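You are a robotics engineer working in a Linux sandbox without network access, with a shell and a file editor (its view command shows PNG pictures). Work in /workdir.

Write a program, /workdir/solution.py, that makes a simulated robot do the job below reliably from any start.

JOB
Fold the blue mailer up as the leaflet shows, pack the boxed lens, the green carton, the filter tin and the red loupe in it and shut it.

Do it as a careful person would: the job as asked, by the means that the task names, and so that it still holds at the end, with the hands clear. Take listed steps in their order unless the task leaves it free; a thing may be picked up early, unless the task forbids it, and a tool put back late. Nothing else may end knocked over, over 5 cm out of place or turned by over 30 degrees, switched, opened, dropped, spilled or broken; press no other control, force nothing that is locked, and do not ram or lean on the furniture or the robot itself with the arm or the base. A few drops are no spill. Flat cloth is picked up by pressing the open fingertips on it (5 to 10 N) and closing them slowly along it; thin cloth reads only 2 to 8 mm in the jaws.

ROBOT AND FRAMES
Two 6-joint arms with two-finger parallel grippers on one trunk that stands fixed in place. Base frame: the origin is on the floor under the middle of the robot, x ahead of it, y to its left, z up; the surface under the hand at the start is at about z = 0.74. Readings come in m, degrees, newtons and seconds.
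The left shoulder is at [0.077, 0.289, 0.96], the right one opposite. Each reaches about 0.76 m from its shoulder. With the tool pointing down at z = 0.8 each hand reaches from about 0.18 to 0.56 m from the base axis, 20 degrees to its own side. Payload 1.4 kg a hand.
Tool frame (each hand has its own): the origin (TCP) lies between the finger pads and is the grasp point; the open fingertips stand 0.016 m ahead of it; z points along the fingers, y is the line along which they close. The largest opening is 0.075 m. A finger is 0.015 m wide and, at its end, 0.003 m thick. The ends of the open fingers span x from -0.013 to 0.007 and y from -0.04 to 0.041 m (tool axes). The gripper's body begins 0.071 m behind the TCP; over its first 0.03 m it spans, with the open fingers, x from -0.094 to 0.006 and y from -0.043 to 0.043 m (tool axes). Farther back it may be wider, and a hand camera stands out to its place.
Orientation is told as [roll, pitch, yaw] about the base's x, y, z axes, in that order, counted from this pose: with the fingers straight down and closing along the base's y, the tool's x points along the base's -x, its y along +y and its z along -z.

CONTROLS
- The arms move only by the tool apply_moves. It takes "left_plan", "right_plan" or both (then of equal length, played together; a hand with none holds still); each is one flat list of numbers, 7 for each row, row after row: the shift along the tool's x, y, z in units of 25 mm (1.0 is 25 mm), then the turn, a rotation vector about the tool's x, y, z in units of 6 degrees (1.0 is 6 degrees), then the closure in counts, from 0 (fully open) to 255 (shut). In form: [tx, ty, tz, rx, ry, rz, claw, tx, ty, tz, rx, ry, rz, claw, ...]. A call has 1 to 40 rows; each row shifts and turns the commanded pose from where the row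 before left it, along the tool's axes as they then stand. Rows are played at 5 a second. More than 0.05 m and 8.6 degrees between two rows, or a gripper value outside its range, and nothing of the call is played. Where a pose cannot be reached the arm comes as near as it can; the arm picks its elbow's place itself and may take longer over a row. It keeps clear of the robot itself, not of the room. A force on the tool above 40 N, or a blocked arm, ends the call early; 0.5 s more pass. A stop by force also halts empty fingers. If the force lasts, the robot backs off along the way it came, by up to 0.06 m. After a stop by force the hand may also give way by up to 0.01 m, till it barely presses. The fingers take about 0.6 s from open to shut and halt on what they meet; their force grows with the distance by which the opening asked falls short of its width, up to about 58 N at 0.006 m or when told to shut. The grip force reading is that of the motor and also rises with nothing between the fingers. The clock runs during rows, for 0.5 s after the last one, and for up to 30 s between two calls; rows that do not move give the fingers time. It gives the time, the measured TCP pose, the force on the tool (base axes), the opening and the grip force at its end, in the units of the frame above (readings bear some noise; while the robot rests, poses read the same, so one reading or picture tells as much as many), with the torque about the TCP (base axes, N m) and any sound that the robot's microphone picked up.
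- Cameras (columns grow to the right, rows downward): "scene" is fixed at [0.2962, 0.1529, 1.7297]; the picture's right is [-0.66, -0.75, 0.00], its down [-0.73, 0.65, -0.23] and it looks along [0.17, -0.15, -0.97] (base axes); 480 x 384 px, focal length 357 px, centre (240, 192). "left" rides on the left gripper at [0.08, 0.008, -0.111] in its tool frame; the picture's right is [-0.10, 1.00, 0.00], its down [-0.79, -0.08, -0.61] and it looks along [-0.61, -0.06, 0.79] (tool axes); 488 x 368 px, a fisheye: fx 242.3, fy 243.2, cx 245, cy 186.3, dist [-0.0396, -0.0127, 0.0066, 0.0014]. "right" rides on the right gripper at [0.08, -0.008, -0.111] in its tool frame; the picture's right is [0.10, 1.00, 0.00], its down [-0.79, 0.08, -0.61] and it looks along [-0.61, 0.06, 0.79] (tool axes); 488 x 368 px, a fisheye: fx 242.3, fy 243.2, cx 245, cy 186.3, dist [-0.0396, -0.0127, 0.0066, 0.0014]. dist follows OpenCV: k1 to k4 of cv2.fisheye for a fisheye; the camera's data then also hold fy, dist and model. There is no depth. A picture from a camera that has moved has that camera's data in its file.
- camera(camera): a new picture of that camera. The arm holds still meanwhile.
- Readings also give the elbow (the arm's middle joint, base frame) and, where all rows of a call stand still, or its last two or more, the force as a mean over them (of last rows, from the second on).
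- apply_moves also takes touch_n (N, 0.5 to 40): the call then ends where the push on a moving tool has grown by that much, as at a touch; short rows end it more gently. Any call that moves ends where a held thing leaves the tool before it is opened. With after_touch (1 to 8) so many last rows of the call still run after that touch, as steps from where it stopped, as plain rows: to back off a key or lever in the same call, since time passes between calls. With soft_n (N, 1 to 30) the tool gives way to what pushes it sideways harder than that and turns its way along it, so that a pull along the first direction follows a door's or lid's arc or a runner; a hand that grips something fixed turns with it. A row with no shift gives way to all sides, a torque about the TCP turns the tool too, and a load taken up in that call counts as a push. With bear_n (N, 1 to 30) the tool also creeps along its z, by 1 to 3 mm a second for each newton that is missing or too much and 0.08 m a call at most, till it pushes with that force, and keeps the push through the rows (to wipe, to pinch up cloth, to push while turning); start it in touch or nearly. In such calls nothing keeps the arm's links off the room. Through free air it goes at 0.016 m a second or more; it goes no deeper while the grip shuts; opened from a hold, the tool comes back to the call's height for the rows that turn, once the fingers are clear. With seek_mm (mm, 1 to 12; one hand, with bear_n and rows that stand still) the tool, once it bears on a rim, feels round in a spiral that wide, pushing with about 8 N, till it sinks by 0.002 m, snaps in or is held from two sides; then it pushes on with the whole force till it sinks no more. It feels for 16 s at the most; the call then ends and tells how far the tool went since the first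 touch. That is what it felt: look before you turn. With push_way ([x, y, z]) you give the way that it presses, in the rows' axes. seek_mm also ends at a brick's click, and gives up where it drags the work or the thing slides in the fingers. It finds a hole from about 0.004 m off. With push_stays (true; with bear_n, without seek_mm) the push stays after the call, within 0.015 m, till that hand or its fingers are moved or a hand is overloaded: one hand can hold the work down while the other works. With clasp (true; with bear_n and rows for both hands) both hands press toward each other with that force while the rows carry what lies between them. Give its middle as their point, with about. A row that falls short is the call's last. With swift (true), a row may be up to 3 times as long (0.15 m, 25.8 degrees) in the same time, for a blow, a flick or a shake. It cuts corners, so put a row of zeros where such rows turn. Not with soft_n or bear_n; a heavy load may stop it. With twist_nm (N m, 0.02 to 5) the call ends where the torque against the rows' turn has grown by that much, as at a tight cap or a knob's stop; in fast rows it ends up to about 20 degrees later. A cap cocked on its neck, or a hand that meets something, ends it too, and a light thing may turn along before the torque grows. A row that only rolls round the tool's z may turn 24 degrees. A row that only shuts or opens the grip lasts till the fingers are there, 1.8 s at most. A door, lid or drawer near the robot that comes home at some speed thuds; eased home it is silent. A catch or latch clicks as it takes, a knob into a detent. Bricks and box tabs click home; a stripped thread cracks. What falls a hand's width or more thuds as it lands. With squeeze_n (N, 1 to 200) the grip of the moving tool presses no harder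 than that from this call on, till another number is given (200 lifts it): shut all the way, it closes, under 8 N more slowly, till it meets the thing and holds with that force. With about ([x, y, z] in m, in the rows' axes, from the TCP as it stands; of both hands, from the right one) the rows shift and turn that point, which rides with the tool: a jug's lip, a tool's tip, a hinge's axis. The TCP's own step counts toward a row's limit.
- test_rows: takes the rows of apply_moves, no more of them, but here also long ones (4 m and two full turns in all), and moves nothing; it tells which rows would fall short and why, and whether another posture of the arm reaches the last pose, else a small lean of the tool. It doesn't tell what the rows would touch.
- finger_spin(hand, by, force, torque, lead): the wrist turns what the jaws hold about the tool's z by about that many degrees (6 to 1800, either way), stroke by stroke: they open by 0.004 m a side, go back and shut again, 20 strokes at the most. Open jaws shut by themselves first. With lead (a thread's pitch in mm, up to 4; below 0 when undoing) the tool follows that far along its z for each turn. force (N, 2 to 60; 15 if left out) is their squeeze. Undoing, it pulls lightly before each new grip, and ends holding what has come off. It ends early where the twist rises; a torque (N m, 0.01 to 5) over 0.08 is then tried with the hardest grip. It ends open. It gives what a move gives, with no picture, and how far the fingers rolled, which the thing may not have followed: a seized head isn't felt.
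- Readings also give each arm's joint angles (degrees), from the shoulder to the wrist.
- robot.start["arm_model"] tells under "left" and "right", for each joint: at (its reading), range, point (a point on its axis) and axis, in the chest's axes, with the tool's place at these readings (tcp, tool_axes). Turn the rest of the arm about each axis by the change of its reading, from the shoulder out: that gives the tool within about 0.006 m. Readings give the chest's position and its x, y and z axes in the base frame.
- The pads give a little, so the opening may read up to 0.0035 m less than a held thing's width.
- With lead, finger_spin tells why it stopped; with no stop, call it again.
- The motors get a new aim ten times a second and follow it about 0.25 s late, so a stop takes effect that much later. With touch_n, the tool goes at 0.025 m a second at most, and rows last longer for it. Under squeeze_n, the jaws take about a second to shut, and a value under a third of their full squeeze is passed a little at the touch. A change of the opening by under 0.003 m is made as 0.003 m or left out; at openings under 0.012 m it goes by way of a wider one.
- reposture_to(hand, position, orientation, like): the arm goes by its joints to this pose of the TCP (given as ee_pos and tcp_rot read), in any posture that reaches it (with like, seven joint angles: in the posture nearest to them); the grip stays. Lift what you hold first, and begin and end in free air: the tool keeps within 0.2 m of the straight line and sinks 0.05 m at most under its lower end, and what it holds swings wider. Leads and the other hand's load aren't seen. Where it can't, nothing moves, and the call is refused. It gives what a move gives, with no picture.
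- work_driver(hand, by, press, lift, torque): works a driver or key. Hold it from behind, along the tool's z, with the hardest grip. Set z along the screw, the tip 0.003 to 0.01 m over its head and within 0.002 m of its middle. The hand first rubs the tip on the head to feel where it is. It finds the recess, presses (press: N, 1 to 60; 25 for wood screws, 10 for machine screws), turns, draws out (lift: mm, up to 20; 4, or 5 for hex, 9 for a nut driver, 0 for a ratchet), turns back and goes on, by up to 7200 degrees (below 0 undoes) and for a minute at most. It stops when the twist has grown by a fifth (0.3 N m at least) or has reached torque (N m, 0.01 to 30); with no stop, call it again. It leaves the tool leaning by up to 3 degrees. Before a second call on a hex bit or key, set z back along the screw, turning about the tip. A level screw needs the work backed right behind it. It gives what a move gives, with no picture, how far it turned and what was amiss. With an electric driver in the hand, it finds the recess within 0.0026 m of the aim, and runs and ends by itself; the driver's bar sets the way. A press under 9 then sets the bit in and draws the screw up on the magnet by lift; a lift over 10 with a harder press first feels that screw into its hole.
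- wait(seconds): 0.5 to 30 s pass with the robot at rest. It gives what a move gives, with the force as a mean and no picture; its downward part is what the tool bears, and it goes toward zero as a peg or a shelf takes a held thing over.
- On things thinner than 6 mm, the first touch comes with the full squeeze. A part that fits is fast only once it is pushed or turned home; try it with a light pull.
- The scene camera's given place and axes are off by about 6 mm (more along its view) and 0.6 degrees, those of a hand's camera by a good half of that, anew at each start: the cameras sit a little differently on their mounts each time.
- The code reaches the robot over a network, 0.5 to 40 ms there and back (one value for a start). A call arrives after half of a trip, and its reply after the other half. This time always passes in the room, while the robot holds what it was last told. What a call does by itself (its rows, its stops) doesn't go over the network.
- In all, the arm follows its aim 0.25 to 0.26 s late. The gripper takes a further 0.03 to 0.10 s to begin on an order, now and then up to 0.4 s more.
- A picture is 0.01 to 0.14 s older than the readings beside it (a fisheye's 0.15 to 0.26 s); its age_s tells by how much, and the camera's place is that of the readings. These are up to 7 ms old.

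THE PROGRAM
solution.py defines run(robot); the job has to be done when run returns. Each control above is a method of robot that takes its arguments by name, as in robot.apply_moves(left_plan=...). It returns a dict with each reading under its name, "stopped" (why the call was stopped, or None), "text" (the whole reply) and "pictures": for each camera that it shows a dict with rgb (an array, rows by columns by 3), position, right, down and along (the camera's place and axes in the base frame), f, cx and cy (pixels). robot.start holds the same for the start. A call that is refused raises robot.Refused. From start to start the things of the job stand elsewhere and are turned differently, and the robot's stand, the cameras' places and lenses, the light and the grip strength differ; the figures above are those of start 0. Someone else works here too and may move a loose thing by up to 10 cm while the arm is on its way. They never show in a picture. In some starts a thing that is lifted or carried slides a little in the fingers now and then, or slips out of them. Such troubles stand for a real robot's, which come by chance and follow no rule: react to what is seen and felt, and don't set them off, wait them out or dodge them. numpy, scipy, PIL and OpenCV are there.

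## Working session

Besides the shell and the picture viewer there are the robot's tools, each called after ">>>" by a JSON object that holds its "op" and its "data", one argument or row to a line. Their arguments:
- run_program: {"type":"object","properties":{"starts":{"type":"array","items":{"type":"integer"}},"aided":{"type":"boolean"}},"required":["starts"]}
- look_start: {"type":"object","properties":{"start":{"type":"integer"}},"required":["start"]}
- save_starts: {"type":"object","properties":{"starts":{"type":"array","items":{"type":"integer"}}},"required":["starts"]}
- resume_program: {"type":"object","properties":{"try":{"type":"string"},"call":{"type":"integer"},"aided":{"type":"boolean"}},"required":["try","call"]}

Start 0 reads:
time: 0.0
left_ee_pos: [0.3121, 0.1189, 0.953]
left_tcp_rot: [0.1, -0.4, -0.3]
left_force: [-0.1, 0.7, 0.4]
left_ft_torque: [0.0, 0.0, 0.03]
left_gripper_width: 0.075
left_grip_force: 0.1
left_joint angles: [31.6, 16.4, 0.0, 91.8, 71.5, 90.3, 31.4]
left_elbow: [0.1409, 0.2501, 1.2131]
right_ee_pos: [0.2498, -0.1029, 1.0098]
right_tcp_rot: [-0.2, 0.9, 0.2]
right_force: [0.5, 0.1, 0.1]
right_ft_torque: [0.02, 0.03, -0.01]
right_gripper_width: 0.075
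right_grip_force: 0.0
right_joint angles: [40.0, 8.5, 0.0, 88.8, 83.5, 89.6, 39.7]
right_elbow: [0.1051, -0.2621, 1.221]
chest position: [-0.0001, 0.0001, 0.96]
chest axes: [[1.0, -0.0002, 0.0], [0.0002, 1.0, 0.0], [0.0, 0.0, 1.0]]
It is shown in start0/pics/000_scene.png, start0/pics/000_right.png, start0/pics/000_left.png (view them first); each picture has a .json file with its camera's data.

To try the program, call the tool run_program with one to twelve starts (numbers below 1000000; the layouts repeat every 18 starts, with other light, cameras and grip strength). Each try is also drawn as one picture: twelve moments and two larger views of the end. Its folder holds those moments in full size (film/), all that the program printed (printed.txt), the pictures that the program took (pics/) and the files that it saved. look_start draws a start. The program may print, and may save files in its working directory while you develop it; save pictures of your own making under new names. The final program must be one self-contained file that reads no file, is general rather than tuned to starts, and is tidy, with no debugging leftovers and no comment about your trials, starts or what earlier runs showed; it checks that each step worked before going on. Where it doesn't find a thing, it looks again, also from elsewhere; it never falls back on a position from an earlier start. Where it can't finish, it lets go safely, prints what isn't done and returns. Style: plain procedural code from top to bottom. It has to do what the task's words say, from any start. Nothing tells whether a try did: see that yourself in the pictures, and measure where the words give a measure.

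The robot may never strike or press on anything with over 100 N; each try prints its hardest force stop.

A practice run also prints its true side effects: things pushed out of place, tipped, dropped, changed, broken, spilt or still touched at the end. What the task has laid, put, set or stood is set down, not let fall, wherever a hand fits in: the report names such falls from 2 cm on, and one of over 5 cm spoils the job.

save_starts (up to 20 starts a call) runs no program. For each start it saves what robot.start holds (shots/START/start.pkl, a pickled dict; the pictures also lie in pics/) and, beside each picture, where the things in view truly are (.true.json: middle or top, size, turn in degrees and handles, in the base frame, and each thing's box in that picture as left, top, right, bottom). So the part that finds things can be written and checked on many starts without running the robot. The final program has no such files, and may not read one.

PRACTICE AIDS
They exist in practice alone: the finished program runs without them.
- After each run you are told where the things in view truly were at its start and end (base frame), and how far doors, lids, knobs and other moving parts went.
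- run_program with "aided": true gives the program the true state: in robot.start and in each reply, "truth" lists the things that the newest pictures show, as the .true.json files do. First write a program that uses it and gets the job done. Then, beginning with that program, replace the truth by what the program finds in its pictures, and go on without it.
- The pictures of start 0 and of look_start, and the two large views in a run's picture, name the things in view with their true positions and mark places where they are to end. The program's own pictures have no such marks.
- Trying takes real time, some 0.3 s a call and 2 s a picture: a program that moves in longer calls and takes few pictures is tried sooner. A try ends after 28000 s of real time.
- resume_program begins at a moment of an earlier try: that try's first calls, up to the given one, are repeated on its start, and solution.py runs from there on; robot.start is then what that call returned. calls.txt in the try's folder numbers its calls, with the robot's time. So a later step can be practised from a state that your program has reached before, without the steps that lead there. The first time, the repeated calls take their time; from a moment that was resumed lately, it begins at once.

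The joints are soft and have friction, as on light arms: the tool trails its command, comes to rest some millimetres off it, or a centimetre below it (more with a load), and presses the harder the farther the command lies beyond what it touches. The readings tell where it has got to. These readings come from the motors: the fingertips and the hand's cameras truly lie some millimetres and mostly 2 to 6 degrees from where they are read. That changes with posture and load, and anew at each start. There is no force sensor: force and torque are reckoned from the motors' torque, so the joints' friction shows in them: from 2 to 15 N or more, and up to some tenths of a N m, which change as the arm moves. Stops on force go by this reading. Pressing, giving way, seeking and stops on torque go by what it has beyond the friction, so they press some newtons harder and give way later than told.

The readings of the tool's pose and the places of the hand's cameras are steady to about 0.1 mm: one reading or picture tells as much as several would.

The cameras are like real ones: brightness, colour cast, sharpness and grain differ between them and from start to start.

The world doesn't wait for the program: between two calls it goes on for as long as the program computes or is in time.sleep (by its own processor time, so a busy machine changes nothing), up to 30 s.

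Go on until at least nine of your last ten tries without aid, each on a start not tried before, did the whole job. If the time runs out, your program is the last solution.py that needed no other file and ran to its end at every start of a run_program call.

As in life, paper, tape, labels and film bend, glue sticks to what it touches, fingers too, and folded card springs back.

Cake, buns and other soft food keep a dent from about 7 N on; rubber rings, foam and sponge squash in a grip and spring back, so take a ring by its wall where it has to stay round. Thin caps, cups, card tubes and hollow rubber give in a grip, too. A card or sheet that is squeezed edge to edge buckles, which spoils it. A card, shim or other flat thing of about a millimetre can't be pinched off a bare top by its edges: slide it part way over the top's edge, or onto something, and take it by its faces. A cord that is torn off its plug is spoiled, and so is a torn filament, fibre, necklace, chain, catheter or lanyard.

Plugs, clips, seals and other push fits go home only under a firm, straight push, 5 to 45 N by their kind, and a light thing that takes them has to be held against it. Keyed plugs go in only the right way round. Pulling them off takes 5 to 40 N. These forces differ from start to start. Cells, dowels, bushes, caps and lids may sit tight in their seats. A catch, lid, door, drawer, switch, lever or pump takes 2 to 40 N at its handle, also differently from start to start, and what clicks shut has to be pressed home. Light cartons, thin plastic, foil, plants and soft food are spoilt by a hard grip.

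```bash
cd /workdir; ls -laR . | head -100; cat start0/pics/*.json; nproc; free -g; python3 -c "import cv2, scipy, numpy; print(cv2.__version__, scipy.__version__, numpy.__version__)"; pip list 2>/dev/null | head -60
```

```text
.:
total 16
drwxr-xr-x  4 agent agent 4096 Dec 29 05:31 .
drwxr-xr-x 22 root  root  4096 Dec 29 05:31 ..
drwxr-xr-x  2 agent agent 4096 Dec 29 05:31 pics
drwxr-xr-x  3 agent agent 4096 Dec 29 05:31 start0

./pics:
total 8
drwxr-xr-x 2 agent agent 4096 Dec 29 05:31 .
drwxr-xr-x 4 agent agent 4096 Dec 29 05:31 ..

./start0:
total 12
drwxr-xr-x 3 agent agent 4096 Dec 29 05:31 .
drwxr-xr-x 4 agent agent 4096 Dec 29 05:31 ..
drwxr-xr-x 2 agent agent 4096 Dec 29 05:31 pics

./start0/pics:
total 872
drwxr-xr-x 2 agent agent   4096 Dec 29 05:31 .
drwxr-xr-x 3 agent agent   4096 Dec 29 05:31 ..
-rw-r--r-- 1 agent agent    276 Jan  1  1970 000_left.json
-rw-r--r-- 1 agent agent 284001 Jan  1  1970 000_left.png
-rw-r--r-- 1 agent agent    277 Jan  1  1970 000_right.json
-rw-r--r-- 1 agent agent 261387 Jan  1  1970 000_right.png
-rw-r--r-- 1 agent agent    198 Jan  1  1970 000_scene.json
-rw-r--r-- 1 agent agent 319539 Jan  1  1970 000_scene.png
{"position": [0.2311, 0.1267, 1.0635], "right": [0.1022, 0.9948, 0.0035], "down": [0.7818, -0.0826, 0.6181], "along": [0.6151, -0.0605, -0.7862], "f": 242.3, "cx": 245.0, "cy": 186.3, "fy": 243.2, "dist": [-0.0396, -0.0127, 0.0066, 0.0014], "model": "fisheye", "age_s": 0.178}{"position": [0.1722, -0.1111, 1.1214], "right": [-0.1012, 0.9948, -0.0026], "down": [0.7954, 0.0825, 0.6004], "along": [0.5976, 0.0587, -0.7997], "f": 242.3, "cx": 245.0, "cy": 186.3, "fy": 243.2, "dist": [-0.0396, -0.0127, 0.0066, 0.0014], "model": "fisheye", "age_s": 0.254}{"position": [0.2962, 0.1529, 1.7297], "right": [-0.6631, -0.7485, 0.0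], "down": [-0.7288, 0.6457, -0.2278], "along": [0.1705, -0.151, -0.9737], "f": 357.3, "cx": 240.0, "cy": 192.0, "age_s": 0.052}2
               total        used        free      shared  buff/cache   available
Mem:               3           0           3           0           0           3
Swap:              0           0           0
4.12.0 1.16.1 2.3.5
```

View /workdir/start0/pics/000_scene.png

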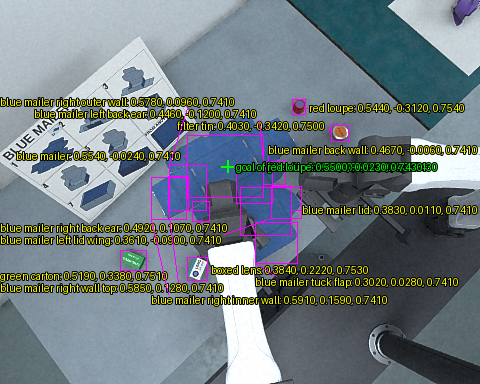

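View /workdir/start0/pics/000_right.png

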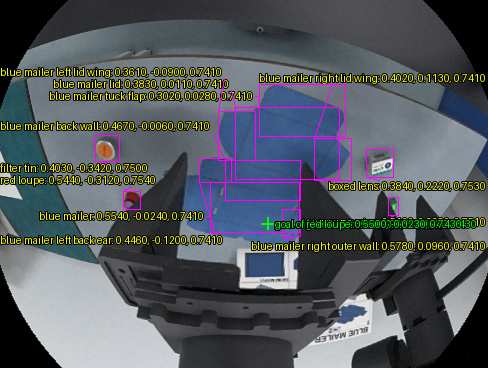

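View /workdir/start0/pics/000_left.png

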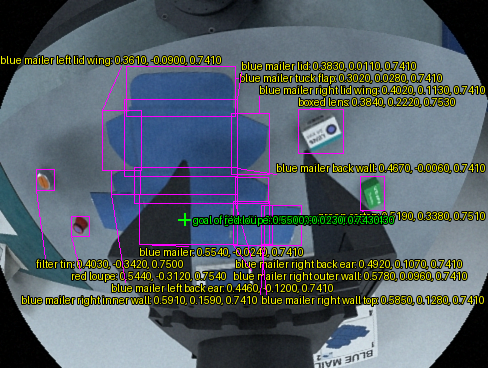

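>>> {"op": "save_starts", "data": {
  "starts": [0,1,2,3,4,5,6,7,8,9,10,11,12,13,14,15,16,17]
}}

```text
shots/0: start.pkl, pics/000_scene.true.json, pics/000_right.true.json, pics/000_left.true.json
shots/1: start.pkl, pics/000_scene.true.json, pics/000_right.true.json, pics/000_left.true.json
shots/2: start.pkl, pics/000_scene.true.json, pics/000_right.true.json, pics/000_left.true.json
shots/3: start.pkl, pics/000_scene.true.json, pics/000_right.true.json, pics/000_left.true.json
shots/4: start.pkl, pics/000_scene.true.json, pics/000_right.true.json, pics/000_left.true.json
shots/5: start.pkl, pics/000_scene.true.json, pics/000_right.true.json, pics/000_left.true.json
shots/6: start.pkl, pics/000_scene.true.json, pics/000_right.true.json, pics/000_left.true.json
shots/7: start.pkl, pics/000_scene.true.json, pics/000_right.true.json, pics/000_left.true.json
shots/8: start.pkl, pics/000_scene.true.json, pics/000_right.true.json, pics/000_left.true.json
shots/9: start.pkl, pics/000_scene.true.json, pics/000_right.true.json, pics/000_left.true.json
shots/10: start.pkl, pics/000_scene.true.json, pics/000_right.true.json, pics/000_left.true.json
shots/11: start.pkl, pics/000_scene.true.json, pics/000_right.true.json, pics/000_left.true.json
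shots/12: start.pkl, pics/000_scene.true.json, pics/000_right.true.json, pics/000_left.true.json
shots/13: start.pkl, pics/000_scene.true.json, pics/000_right.true.json, pics/000_left.true.json
shots/14: start.pkl, pics/000_scene.true.json, pics/000_right.true.json, pics/000_left.true.json
shots/15: start.pkl, pics/000_scene.true.json, pics/000_right.true.json, pics/000_left.true.json
shots/16: start.pkl, pics/000_scene.true.json, pics/000_right.true.json, pics/000_left.true.json
shots/17: start.pkl, pics/000_scene.true.json, pics/000_right.true.json, pics/000_left.true.json
```

```bash
cd /workdir; ls -R shots/0; python3 -c "
import json
for c in ['scene','left','right']:
    d=json.load(open(f'shots/0/pics/000_{c}.true.json'))
    print(c)
    for t in (d if isinstance(d,list) else d.items()): print(t)
"
python3 -c "
import pickle
d=pickle.load(open('shots/0/start.pkl','rb'))
for k,v in d.items():
    if k=='pictures':
        for c,p in v.items(): print(c,{a:(b if a!='rgb' else b.shape) for a,b in p.items()})
    else: print(k,':',v)
"
```

```text
shots/0:
pics
start.pkl

shots/0/pics:
000_left.json
000_left.png
000_left.true.json
000_right.json
000_right.png
000_right.true.json
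000_scene.json
000_scene.png
000_scene.true.json
scene
('time_s', 0.0)
('things', [{'name': 'blue mailer', 'centre': [0.554, -0.024, 0.741], 'size': [0.186, 0.118, 0.003], 'yaw': 78.0, 'tilt': 0, 'foot_top_z': [0.74, 0.743], 'box': [187, 135, 263, 197]}, {'name': 'boxed lens', 'centre': [0.384, 0.222, 0.753], 'size': [0.052, 0.036, 0.027], 'yaw': -65.0, 'tilt': 0, 'foot_top_z': [0.74, 0.767], 'box': [187, 257, 207, 280]}, {'name': 'blue mailer inside', 'top': [0.55, -0.023, 0.743], 'size': [0.142, 0.091], 'yaw': 78.0}, {'name': 'green carton', 'centre': [0.519, 0.338, 0.751], 'size': [0.056, 0.034, 0.022], 'yaw': 26.0, 'tilt': 0, 'foot_top_z': [0.74, 0.762], 'box': [120, 250, 146, 270]}, {'name': 'filter tin', 'centre': [0.403, -0.342, 0.75], 'size': [0.045, 0.045, 0.02], 'yaw': 164.0, 'tilt': 0, 'foot_top_z': [0.74, 0.76], 'box': [331, 125, 348, 141]}, {'name': 'red loupe', 'centre': [0.544, -0.312, 0.754], 'size': [0.038, 0.038, 0.028], 'yaw': -17.0, 'tilt': 0, 'foot_top_z': [0.74, 0.768], 'box': [292, 99, 305, 114]}, {'name': 'blue mailer right lid wing', 'centre': [0.402, 0.113, 0.741], 'handles': [[0.394, 0.135, 0.741]], 'moves': 'turns', 'axis': [0.98, -0.2, 0.0], 'pivot': [0.401, 0.091, 0.741], 'now': 0.0, 'shut_open': [90.0, 0.0]}, {'name': 'blue mailer tuck flap', 'centre': [0.302, 0.028, 0.741], 'handles': [[0.285, 0.031, 0.741]], 'moves': 'turns', 'axis': [0.2, 0.98, 0.0], 'pivot': [0.327, 0.023, 0.741], 'now': -0.0, 'shut_open': [90.0, 0.0], 'box': [255, 222, 297, 263]}, {'name': 'blue mailer lid', 'centre': [0.383, 0.011, 0.741], 'moves': 'turns', 'axis': [0.2, 0.98, 0.0], 'pivot': [0.439, 0.0, 0.741], 'now': -0.0, 'shut_open': [90.0, 0.0], 'box': [240, 187, 291, 235]}, {'name': 'blue mailer right back ear', 'centre': [0.492, 0.107, 0.741], 'handles': [[0.5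, 0.127, 0.741]], 'moves': 'turns', 'axis': [0.98, -0.2, 0.0], 'pivot': [0.485, 0.082, 0.741], 'now': 0.0, 'shut_open': [90.0, 0.0], 'box': [192, 201, 209, 221]}, {'name': 'blue mailer left lid wing', 'centre': [0.361, -0.09, 0.741], 'handles': [[0.345, -0.106, 0.741]], 'moves': 'turns', 'axis': [-0.98, 0.2, 0.0], 'pivot': [0.368, -0.069, 0.741], 'now': 0.0, 'shut_open': [90.0, 0.0], 'box': [271, 186, 301, 218]}, {'name': 'blue mailer back wall', 'centre': [0.467, -0.006, 0.741], 'moves': 'turns', 'axis': [0.2, 0.98, 0.0], 'pivot': [0.496, -0.012, 0.741], 'now': -0.0, 'shut_open': [90.0, 0.0], 'box': [236, 168, 272, 203]}, {'name': 'blue mailer left back ear', 'centre': [0.446, -0.12, 0.741], 'handles': [[0.445, -0.141, 0.741]], 'moves': 'turns', 'axis': [-0.98, 0.2, 0.0], 'pivot': [0.449, -0.094, 0.741], 'now': 0.0, 'shut_open': [90.0, 0.0], 'box': [263, 161, 285, 184]}, {'name': 'blue mailer right outer wall', 'centre': [0.578, 0.096, 0.741], 'moves': 'turns', 'axis': [0.98, -0.2, 0.0], 'pivot': [0.572, 0.068, 0.741], 'now': -0.0, 'shut_open': [90.0, 0.0], 'box': [169, 165, 206, 210]}, {'name': 'blue mailer right wall top', 'centre': [0.585, 0.128, 0.741], 'moves': 'turns', 'axis': [0.98, -0.2, 0.0], 'pivot': [0.584, 0.125, 0.741], 'now': 0.0, 'shut_open': [90.0, 0.0], 'box': [168, 176, 188, 210]}, {'name': 'blue mailer right inner wall', 'centre': [0.591, 0.159, 0.741], 'handles': [[0.595, 0.18, 0.741]], 'moves': 'turns', 'axis': [0.98, -0.2, 0.0], 'pivot': [0.585, 0.131, 0.741], 'now': 0.0, 'shut_open': [90.0, 0.0], 'box': [151, 177, 186, 219]}])
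left
('time_s', 0.0)
('things', [{'name': 'blue mailer', 'centre': [0.554, -0.024, 0.741], 'size': [0.186, 0.118, 0.003], 'yaw': 78.0, 'tilt': 0, 'foot_top_z': [0.74, 0.743], 'box': [139, 194, 237, 244]}, {'name': 'boxed lens', 'centre': [0.384, 0.222, 0.753], 'size': [0.052, 0.036, 0.027], 'yaw': -65.0, 'tilt': 0, 'foot_top_z': [0.74, 0.767], 'box': [298, 109, 343, 153]}, {'name': 'blue mailer inside', 'top': [0.55, -0.023, 0.743], 'size': [0.142, 0.091], 'yaw': 78.0}, {'name': 'green carton', 'centre': [0.519, 0.338, 0.751], 'size': [0.056, 0.034, 0.022], 'yaw': 26.0, 'tilt': 0, 'foot_top_z': [0.74, 0.762], 'box': [360, 176, 384, 210]}, {'name': 'filter tin', 'centre': [0.403, -0.342, 0.75], 'size': [0.045, 0.045, 0.02], 'yaw': 164.0, 'tilt': 0, 'foot_top_z': [0.74, 0.76], 'box': [36, 169, 54, 190]}, {'name': 'red loupe', 'centre': [0.544, -0.312, 0.754], 'size': [0.038, 0.038, 0.028], 'yaw': -17.0, 'tilt': 0, 'foot_top_z': [0.74, 0.768], 'box': [71, 216, 89, 236]}, {'name': 'blue mailer right lid wing', 'centre': [0.402, 0.113, 0.741], 'handles': [[0.394, 0.135, 0.741]], 'moves': 'turns', 'axis': [0.98, -0.2, 0.0], 'pivot': [0.401, 0.091, 0.741], 'now': 0.0, 'shut_open': [90.0, 0.0], 'box': [231, 113, 269, 174]}, {'name': 'blue mailer tuck flap', 'centre': [0.302, 0.028, 0.741], 'handles': [[0.285, 0.031, 0.741]], 'moves': 'turns', 'axis': [0.2, 0.98, 0.0], 'pivot': [0.327, 0.023, 0.741], 'now': -0.0, 'shut_open': [90.0, 0.0], 'box': [126, 66, 235, 116]}, {'name': 'blue mailer lid', 'centre': [0.383, 0.011, 0.741], 'moves': 'turns', 'axis': [0.2, 0.98, 0.0], 'pivot': [0.439, 0.0, 0.741], 'now': -0.0, 'shut_open': [90.0, 0.0], 'box': [124, 99, 237, 176]}, {'name': 'blue mailer right back ear', 'centre': [0.492, 0.107, 0.741], 'handles': [[0.5, 0.127, 0.741]], 'moves':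 'turns', 'axis': [0.98, -0.2, 0.0], 'pivot': [0.485, 0.082, 0.741], 'now': 0.0, 'shut_open': [90.0, 0.0], 'box': [235, 177, 268, 203]}, {'name': 'blue mailer left lid wing', 'centre': [0.361, -0.09, 0.741], 'handles': [[0.345, -0.106, 0.741]], 'moves': 'turns', 'axis': [-0.98, 0.2, 0.0], 'pivot': [0.368, -0.069, 0.741], 'now': 0.0, 'shut_open': [90.0, 0.0], 'box': [102, 110, 141, 170]}, {'name': 'blue mailer back wall', 'centre': [0.467, -0.006, 0.741], 'moves': 'turns', 'axis': [0.2, 0.98, 0.0], 'pivot': [0.496, -0.012, 0.741], 'now': -0.0, 'shut_open': [90.0, 0.0], 'box': [134, 167, 237, 203]}, {'name': 'blue mailer left back ear', 'centre': [0.446, -0.12, 0.741], 'handles': [[0.445, -0.141, 0.741]], 'moves': 'turns', 'axis': [-0.98, 0.2, 0.0], 'pivot': [0.449, -0.094, 0.741], 'now': 0.0, 'shut_open': [90.0, 0.0], 'box': [111, 170, 140, 194]}, {'name': 'blue mailer right outer wall', 'centre': [0.578, 0.096, 0.741], 'moves': 'turns', 'axis': [0.98, -0.2, 0.0], 'pivot': [0.572, 0.068, 0.741], 'now': -0.0, 'shut_open': [90.0, 0.0], 'box': [233, 201, 269, 245]}, {'name': 'blue mailer right wall top', 'centre': [0.585, 0.128, 0.741], 'moves': 'turns', 'axis': [0.98, -0.2, 0.0], 'pivot': [0.584, 0.125, 0.741], 'now': 0.0, 'shut_open': [90.0, 0.0], 'box': [261, 205, 272, 244]}, {'name': 'blue mailer right inner wall', 'centre': [0.591, 0.159, 0.741], 'handles': [[0.595, 0.18, 0.741]], 'moves': 'turns', 'axis': [0.98, -0.2, 0.0], 'pivot': [0.585, 0.131, 0.741], 'now': 0.0, 'shut_open': [90.0, 0.0], 'box': [264, 205, 301, 245]}])
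right
('time_s', 0.0)
('things', [{'name': 'blue mailer', 'centre': [0.554, -0.024, 0.741], 'size': [0.186, 0.118, 0.003], 'yaw': 78.0, 'tilt': 0, 'foot_top_z': [0.74, 0.743], 'box': [210, 182, 299, 232]}, {'name': 'boxed lens', 'centre': [0.384, 0.222, 0.753], 'size': [0.052, 0.036, 0.027], 'yaw': -65.0, 'tilt': 0, 'foot_top_z': [0.74, 0.767], 'box': [366, 149, 393, 177]}, {'name': 'blue mailer inside', 'top': [0.55, -0.023, 0.743], 'size': [0.142, 0.091], 'yaw': 78.0}, {'name': 'green carton', 'centre': [0.519, 0.338, 0.751], 'size': [0.056, 0.034, 0.022], 'yaw': 26.0, 'tilt': 0, 'foot_top_z': [0.74, 0.762], 'box': [388, 197, 398, 215]}, {'name': 'filter tin', 'centre': [0.403, -0.342, 0.75], 'size': [0.045, 0.045, 0.02], 'yaw': 164.0, 'tilt': 0, 'foot_top_z': [0.74, 0.76], 'box': [95, 135, 119, 161]}, {'name': 'red loupe', 'centre': [0.544, -0.312, 0.754], 'size': [0.038, 0.038, 0.028], 'yaw': -17.0, 'tilt': 0, 'foot_top_z': [0.74, 0.768], 'box': [123, 191, 140, 209]}, {'name': 'blue mailer right lid wing', 'centre': [0.402, 0.113, 0.741], 'handles': [[0.394, 0.135, 0.741]], 'moves': 'turns', 'axis': [0.98, -0.2, 0.0], 'pivot': [0.401, 0.091, 0.741], 'now': 0.0, 'shut_open': [90.0, 0.0], 'box': [314, 138, 351, 180]}, {'name': 'blue mailer tuck flap', 'centre': [0.302, 0.028, 0.741], 'handles': [[0.285, 0.031, 0.741]], 'moves': 'turns', 'axis': [0.2, 0.98, 0.0], 'pivot': [0.327, 0.023, 0.741], 'now': -0.0, 'shut_open': [90.0, 0.0], 'box': [259, 84, 345, 136]}, {'name': 'blue mailer lid', 'centre': [0.383, 0.011, 0.741], 'moves': 'turns', 'axis': [0.2, 0.98, 0.0], 'pivot': [0.439, 0.0, 0.741], 'now': -0.0, 'shut_open': [90.0, 0.0], 'box': [235, 107, 339, 179]}, {'name': 'blue mailer right back ear', 'centre': [0.492, 0.107, 0.741], 'handles': [[0.5, 0.127, 0.741]], 'moves':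 'turns', 'axis': [0.98, -0.2, 0.0], 'pivot': [0.485, 0.082, 0.741], 'now': 0.0, 'shut_open': [90.0, 0.0]}, {'name': 'blue mailer left lid wing', 'centre': [0.361, -0.09, 0.741], 'handles': [[0.345, -0.106, 0.741]], 'moves': 'turns', 'axis': [-0.98, 0.2, 0.0], 'pivot': [0.368, -0.069, 0.741], 'now': 0.0, 'shut_open': [90.0, 0.0], 'box': [218, 111, 255, 160]}, {'name': 'blue mailer back wall', 'centre': [0.467, -0.006, 0.741], 'moves': 'turns', 'axis': [0.2, 0.98, 0.0], 'pivot': [0.496, -0.012, 0.741], 'now': -0.0, 'shut_open': [90.0, 0.0], 'box': [225, 160, 300, 200]}, {'name': 'blue mailer left back ear', 'centre': [0.446, -0.12, 0.741], 'handles': [[0.445, -0.141, 0.741]], 'moves': 'turns', 'axis': [-0.98, 0.2, 0.0], 'pivot': [0.449, -0.094, 0.741], 'now': 0.0, 'shut_open': [90.0, 0.0], 'box': [199, 158, 231, 182]}, {'name': 'blue mailer right outer wall', 'centre': [0.578, 0.096, 0.741], 'moves': 'turns', 'axis': [0.98, -0.2, 0.0], 'pivot': [0.572, 0.068, 0.741], 'now': -0.0, 'shut_open': [90.0, 0.0], 'box': [282, 209, 300, 236]}, {'name': 'blue mailer right wall top', 'centre': [0.585, 0.128, 0.741], 'moves': 'turns', 'axis': [0.98, -0.2, 0.0], 'pivot': [0.584, 0.125, 0.741], 'now': 0.0, 'shut_open': [90.0, 0.0]}, {'name': 'blue mailer right inner wall', 'centre': [0.591, 0.159, 0.741], 'handles': [[0.595, 0.18, 0.741]], 'moves': 'turns', 'axis': [0.98, -0.2, 0.0], 'pivot': [0.585, 0.131, 0.741], 'now': 0.0, 'shut_open': [90.0, 0.0]}])
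stopped : None
text : time: 0.0
left_ee_pos: [0.3121, 0.1189, 0.953]
left_tcp_rot: [0.1, -0.4, -0.3]
left_force: [-0.1, 0.7, 0.4]
left_ft_torque: [0.0, 0.0, 0.03]
left_gripper_width: 0.075
left_grip_force: 0.1
left_joint angles: [31.6, 16.4, 0.0, 91.8, 71.5, 90.3, 31.4]
left_elbow: [0.1409, 0.2501, 1.2131]
right_ee_pos: [0.2498, -0.1029, 1.0098]
right_tcp_rot: [-0.2, 0.9, 0.2]
right_force: [0.5, 0.1, 0.1]
right_ft_torque: [0.02, 0.03, -0.01]
right_gripper_width: 0.075
right_grip_force: 0.0
right_joint angles: [40.0, 8.5, 0.0, 88.8, 83.5, 89.6, 39.7]
right_elbow: [0.1051, -0.2621, 1.221]
chest position: [-0.0001, 0.0001, 0.96]
chest axes: [[1.0, -0.0002, 0.0], [0.0002, 1.0, 0.0], [0.0, 0.0, 1.0]]
time : 0.0
left_ee_pos : [0.3121, 0.1189, 0.953]
left_tcp_rot : [0.1, -0.4, -0.3]
left_force : [-0.1, 0.7, 0.4]
left_ft_torque : [0.0, 0.0, 0.03]
left_gripper_width : 0.075
left_grip_force : 0.1
left_joint angles : [31.6, 16.4, 0.0, 91.8, 71.5, 90.3, 31.4]
left_elbow : [0.1409, 0.2501, 1.2131]
right_ee_pos : [0.2498, -0.1029, 1.0098]
right_tcp_rot : [-0.2, 0.9, 0.2]
right_force : [0.5, 0.1, 0.1]
right_ft_torque : [0.02, 0.03, -0.01]
right_gripper_width : 0.075
right_grip_force : 0.0
right_joint angles : [40.0, 8.5, 0.0, 88.8, 83.5, 89.6, 39.7]
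right_elbow : [0.1051, -0.2621, 1.221]
chest position : [-0.0001, 0.0001, 0.96]
chest axes : [[1.0, -0.0002, 0.0], [0.0002, 1.0, 0.0], [0.0, 0.0, 1.0]]
scene {'position': array([0.2962, 0.1529, 1.7297]), 'right': array([-0.6631, -0.7485,  0.    ]), 'down': array([-0.7288,  0.6457, -0.2278]), 'along': array([ 0.1705, -0.151 , -0.9737]), 'f': 357.3, 'cx': 240.0, 'cy': 192.0, 'age_s': 0.052, 'rgb': (384, 480, 3)}
right {'position': array([ 0.1722, -0.1111,  1.1214]), 'right': array([-0.1012,  0.9948, -0.0026]), 'down': array([0.7954, 0.0825, 0.6004]), 'along': array([ 0.5976,  0.0587, -0.7997]), 'f': 242.3, 'cx': 245.0, 'cy': 186.3, 'fy': 243.2, 'dist': array([-0.0396, -0.0127,  0.0066,  0.0014]), 'model': 'fisheye', 'age_s': 0.254, 'rgb': (368, 488, 3)}
left {'position': array([0.2311, 0.1267, 1.0635]), 'right': array([0.1022, 0.9948, 0.0035]), 'down': array([ 0.7818, -0.0826,  0.6181]), 'along': array([ 0.6151, -0.0605, -0.7862]), 'f': 242.3, 'cx': 245.0, 'cy': 186.3, 'fy': 243.2, 'dist': array([-0.0396, -0.0127,  0.0066,  0.0014]), 'model': 'fisheye', 'age_s': 0.178, 'rgb': (368, 488, 3)}
arm_model : {'left': {'at': [31.6, 16.43, 0.0, 91.78, 71.53, 90.32, 31.36], 'range': [[-148.0, 173.0], [-88.0, 118.0], [0.0, 0.0], [2.0, 175.0], [-88.0, 88.0], [2.0, 178.0], [-118.0, 118.0]], 'point': [[0.06, 0.3, -0.0409], [0.077, 0.2895, 0.0], [0.077, 0.2895, 0.0], [0.1406, 0.2504, 0.2532], [0.3548, 0.1186, 0.2336], [0.3888, 0.0977, 0.1598], [0.3554, 0.1185, 0.1244]], 'axis': [[0.0, 0.0, -1.0], [0.524, 0.8517, 0.0], [0.0, 0.0, 0.0], [0.524, 0.8517, 0.0], [0.524, 0.8517, 0.0], [0.8517, -0.524, 0.0046], [-0.0068, -0.0024, 1.0]], 'slides': [False, False, False, False, False, False, False], 'tcp': [0.3122, 0.119, -0.0069], 'tool_axes': [[-1.0, 0.0042, -0.0068], [0.0042, 1.0, 0.0024], [0.0068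, 0.0024, -1.0]]}, 'right': {'at': [39.95, 8.51, 0.0, 88.82, 83.53, 89.62, 39.71], 'range': [[-148.0, 173.0], [-88.0, 118.0], [0.0, 0.0], [2.0, 175.0], [-88.0, 88.0], [2.0, 178.0], [-118.0, 118.0]], 'point': [[0.06, -0.3, -0.0409], [0.0753, -0.2871, 0.0], [0.0753, -0.2871, 0.0], [0.1052, -0.2621, 0.2611], [0.2974, -0.1011, 0.2894], [0.3268, -0.0765, 0.2148], [0.296, -0.102, 0.1801]], 'axis': [[0.0, 0.0, 1.0], [-0.6422, 0.7665, 0.0], [0.0, 0.0, 0.0], [-0.6422, 0.7665, 0.0], [-0.6422, 0.7665, 0.0], [-0.7665, -0.6421, 0.0149], [-0.0157, -0.0044, -0.9999]], 'slides': [False, False, False, False, False, False, False], 'tcp': [0.25, -0.1027, 0.0498], 'tool_axes': [[-0.9999, -0.0041, 0.0157], [-0.0042, 1.0, -0.0044], [-0.0157, -0.0044, -0.9999]]}}
```

```bash
cd /workdir; mkdir -p dev view; cat > dev/mont.py <<'E'
import sys,cv2,numpy as np
def mont(files,out,cols=3,scale=1.0,labels=None):
    ims=[]
    for i,f in enumerate(files):
        im=cv2.imread(f) if isinstance(f,str) else f
        im=cv2.resize(im,None,fx=scale,fy=scale,interpolation=cv2.INTER_CUBIC if scale>1 else cv2.INTER_AREA)
        if labels: cv2.putText(im,str(labels[i]),(4,16),0,0.55,(0,255,255),2)
        ims.append(im)
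    h=max(i.shape[0] for i in ims);w=max(i.shape[1] for i in ims)
    rows=(len(ims)+cols-1)//cols
    M=np.zeros((rows*h,cols*w,3),np.uint8)
    for k,im in enumerate(ims):
        M[k//cols*h:k//cols*h+im.shape[0],k%cols*w:k%cols*w+im.shape[1]]=im
    cv2.imwrite(out,M)
if __name__=='__main__':
    import os
    mont(sys.argv[4:],sys.argv[1],int(sys.argv[2]),float(sys.argv[3]),[os.path.basename(f)[:-4] if 'shots' not in f else f.split('/')[1] for f in sys.argv[4:]])
E
python3 dev/mont.py view/a.png 3 1 shots/{0..8}/pics/000_scene.png; python3 dev/mont.py view/b.png 3 1 shots/{9..17}/pics/000_scene.png;  python3 dev/mont.py view/c.png 1 3 shots/0/pics/000_scene.png
```

```text
(no output)
```

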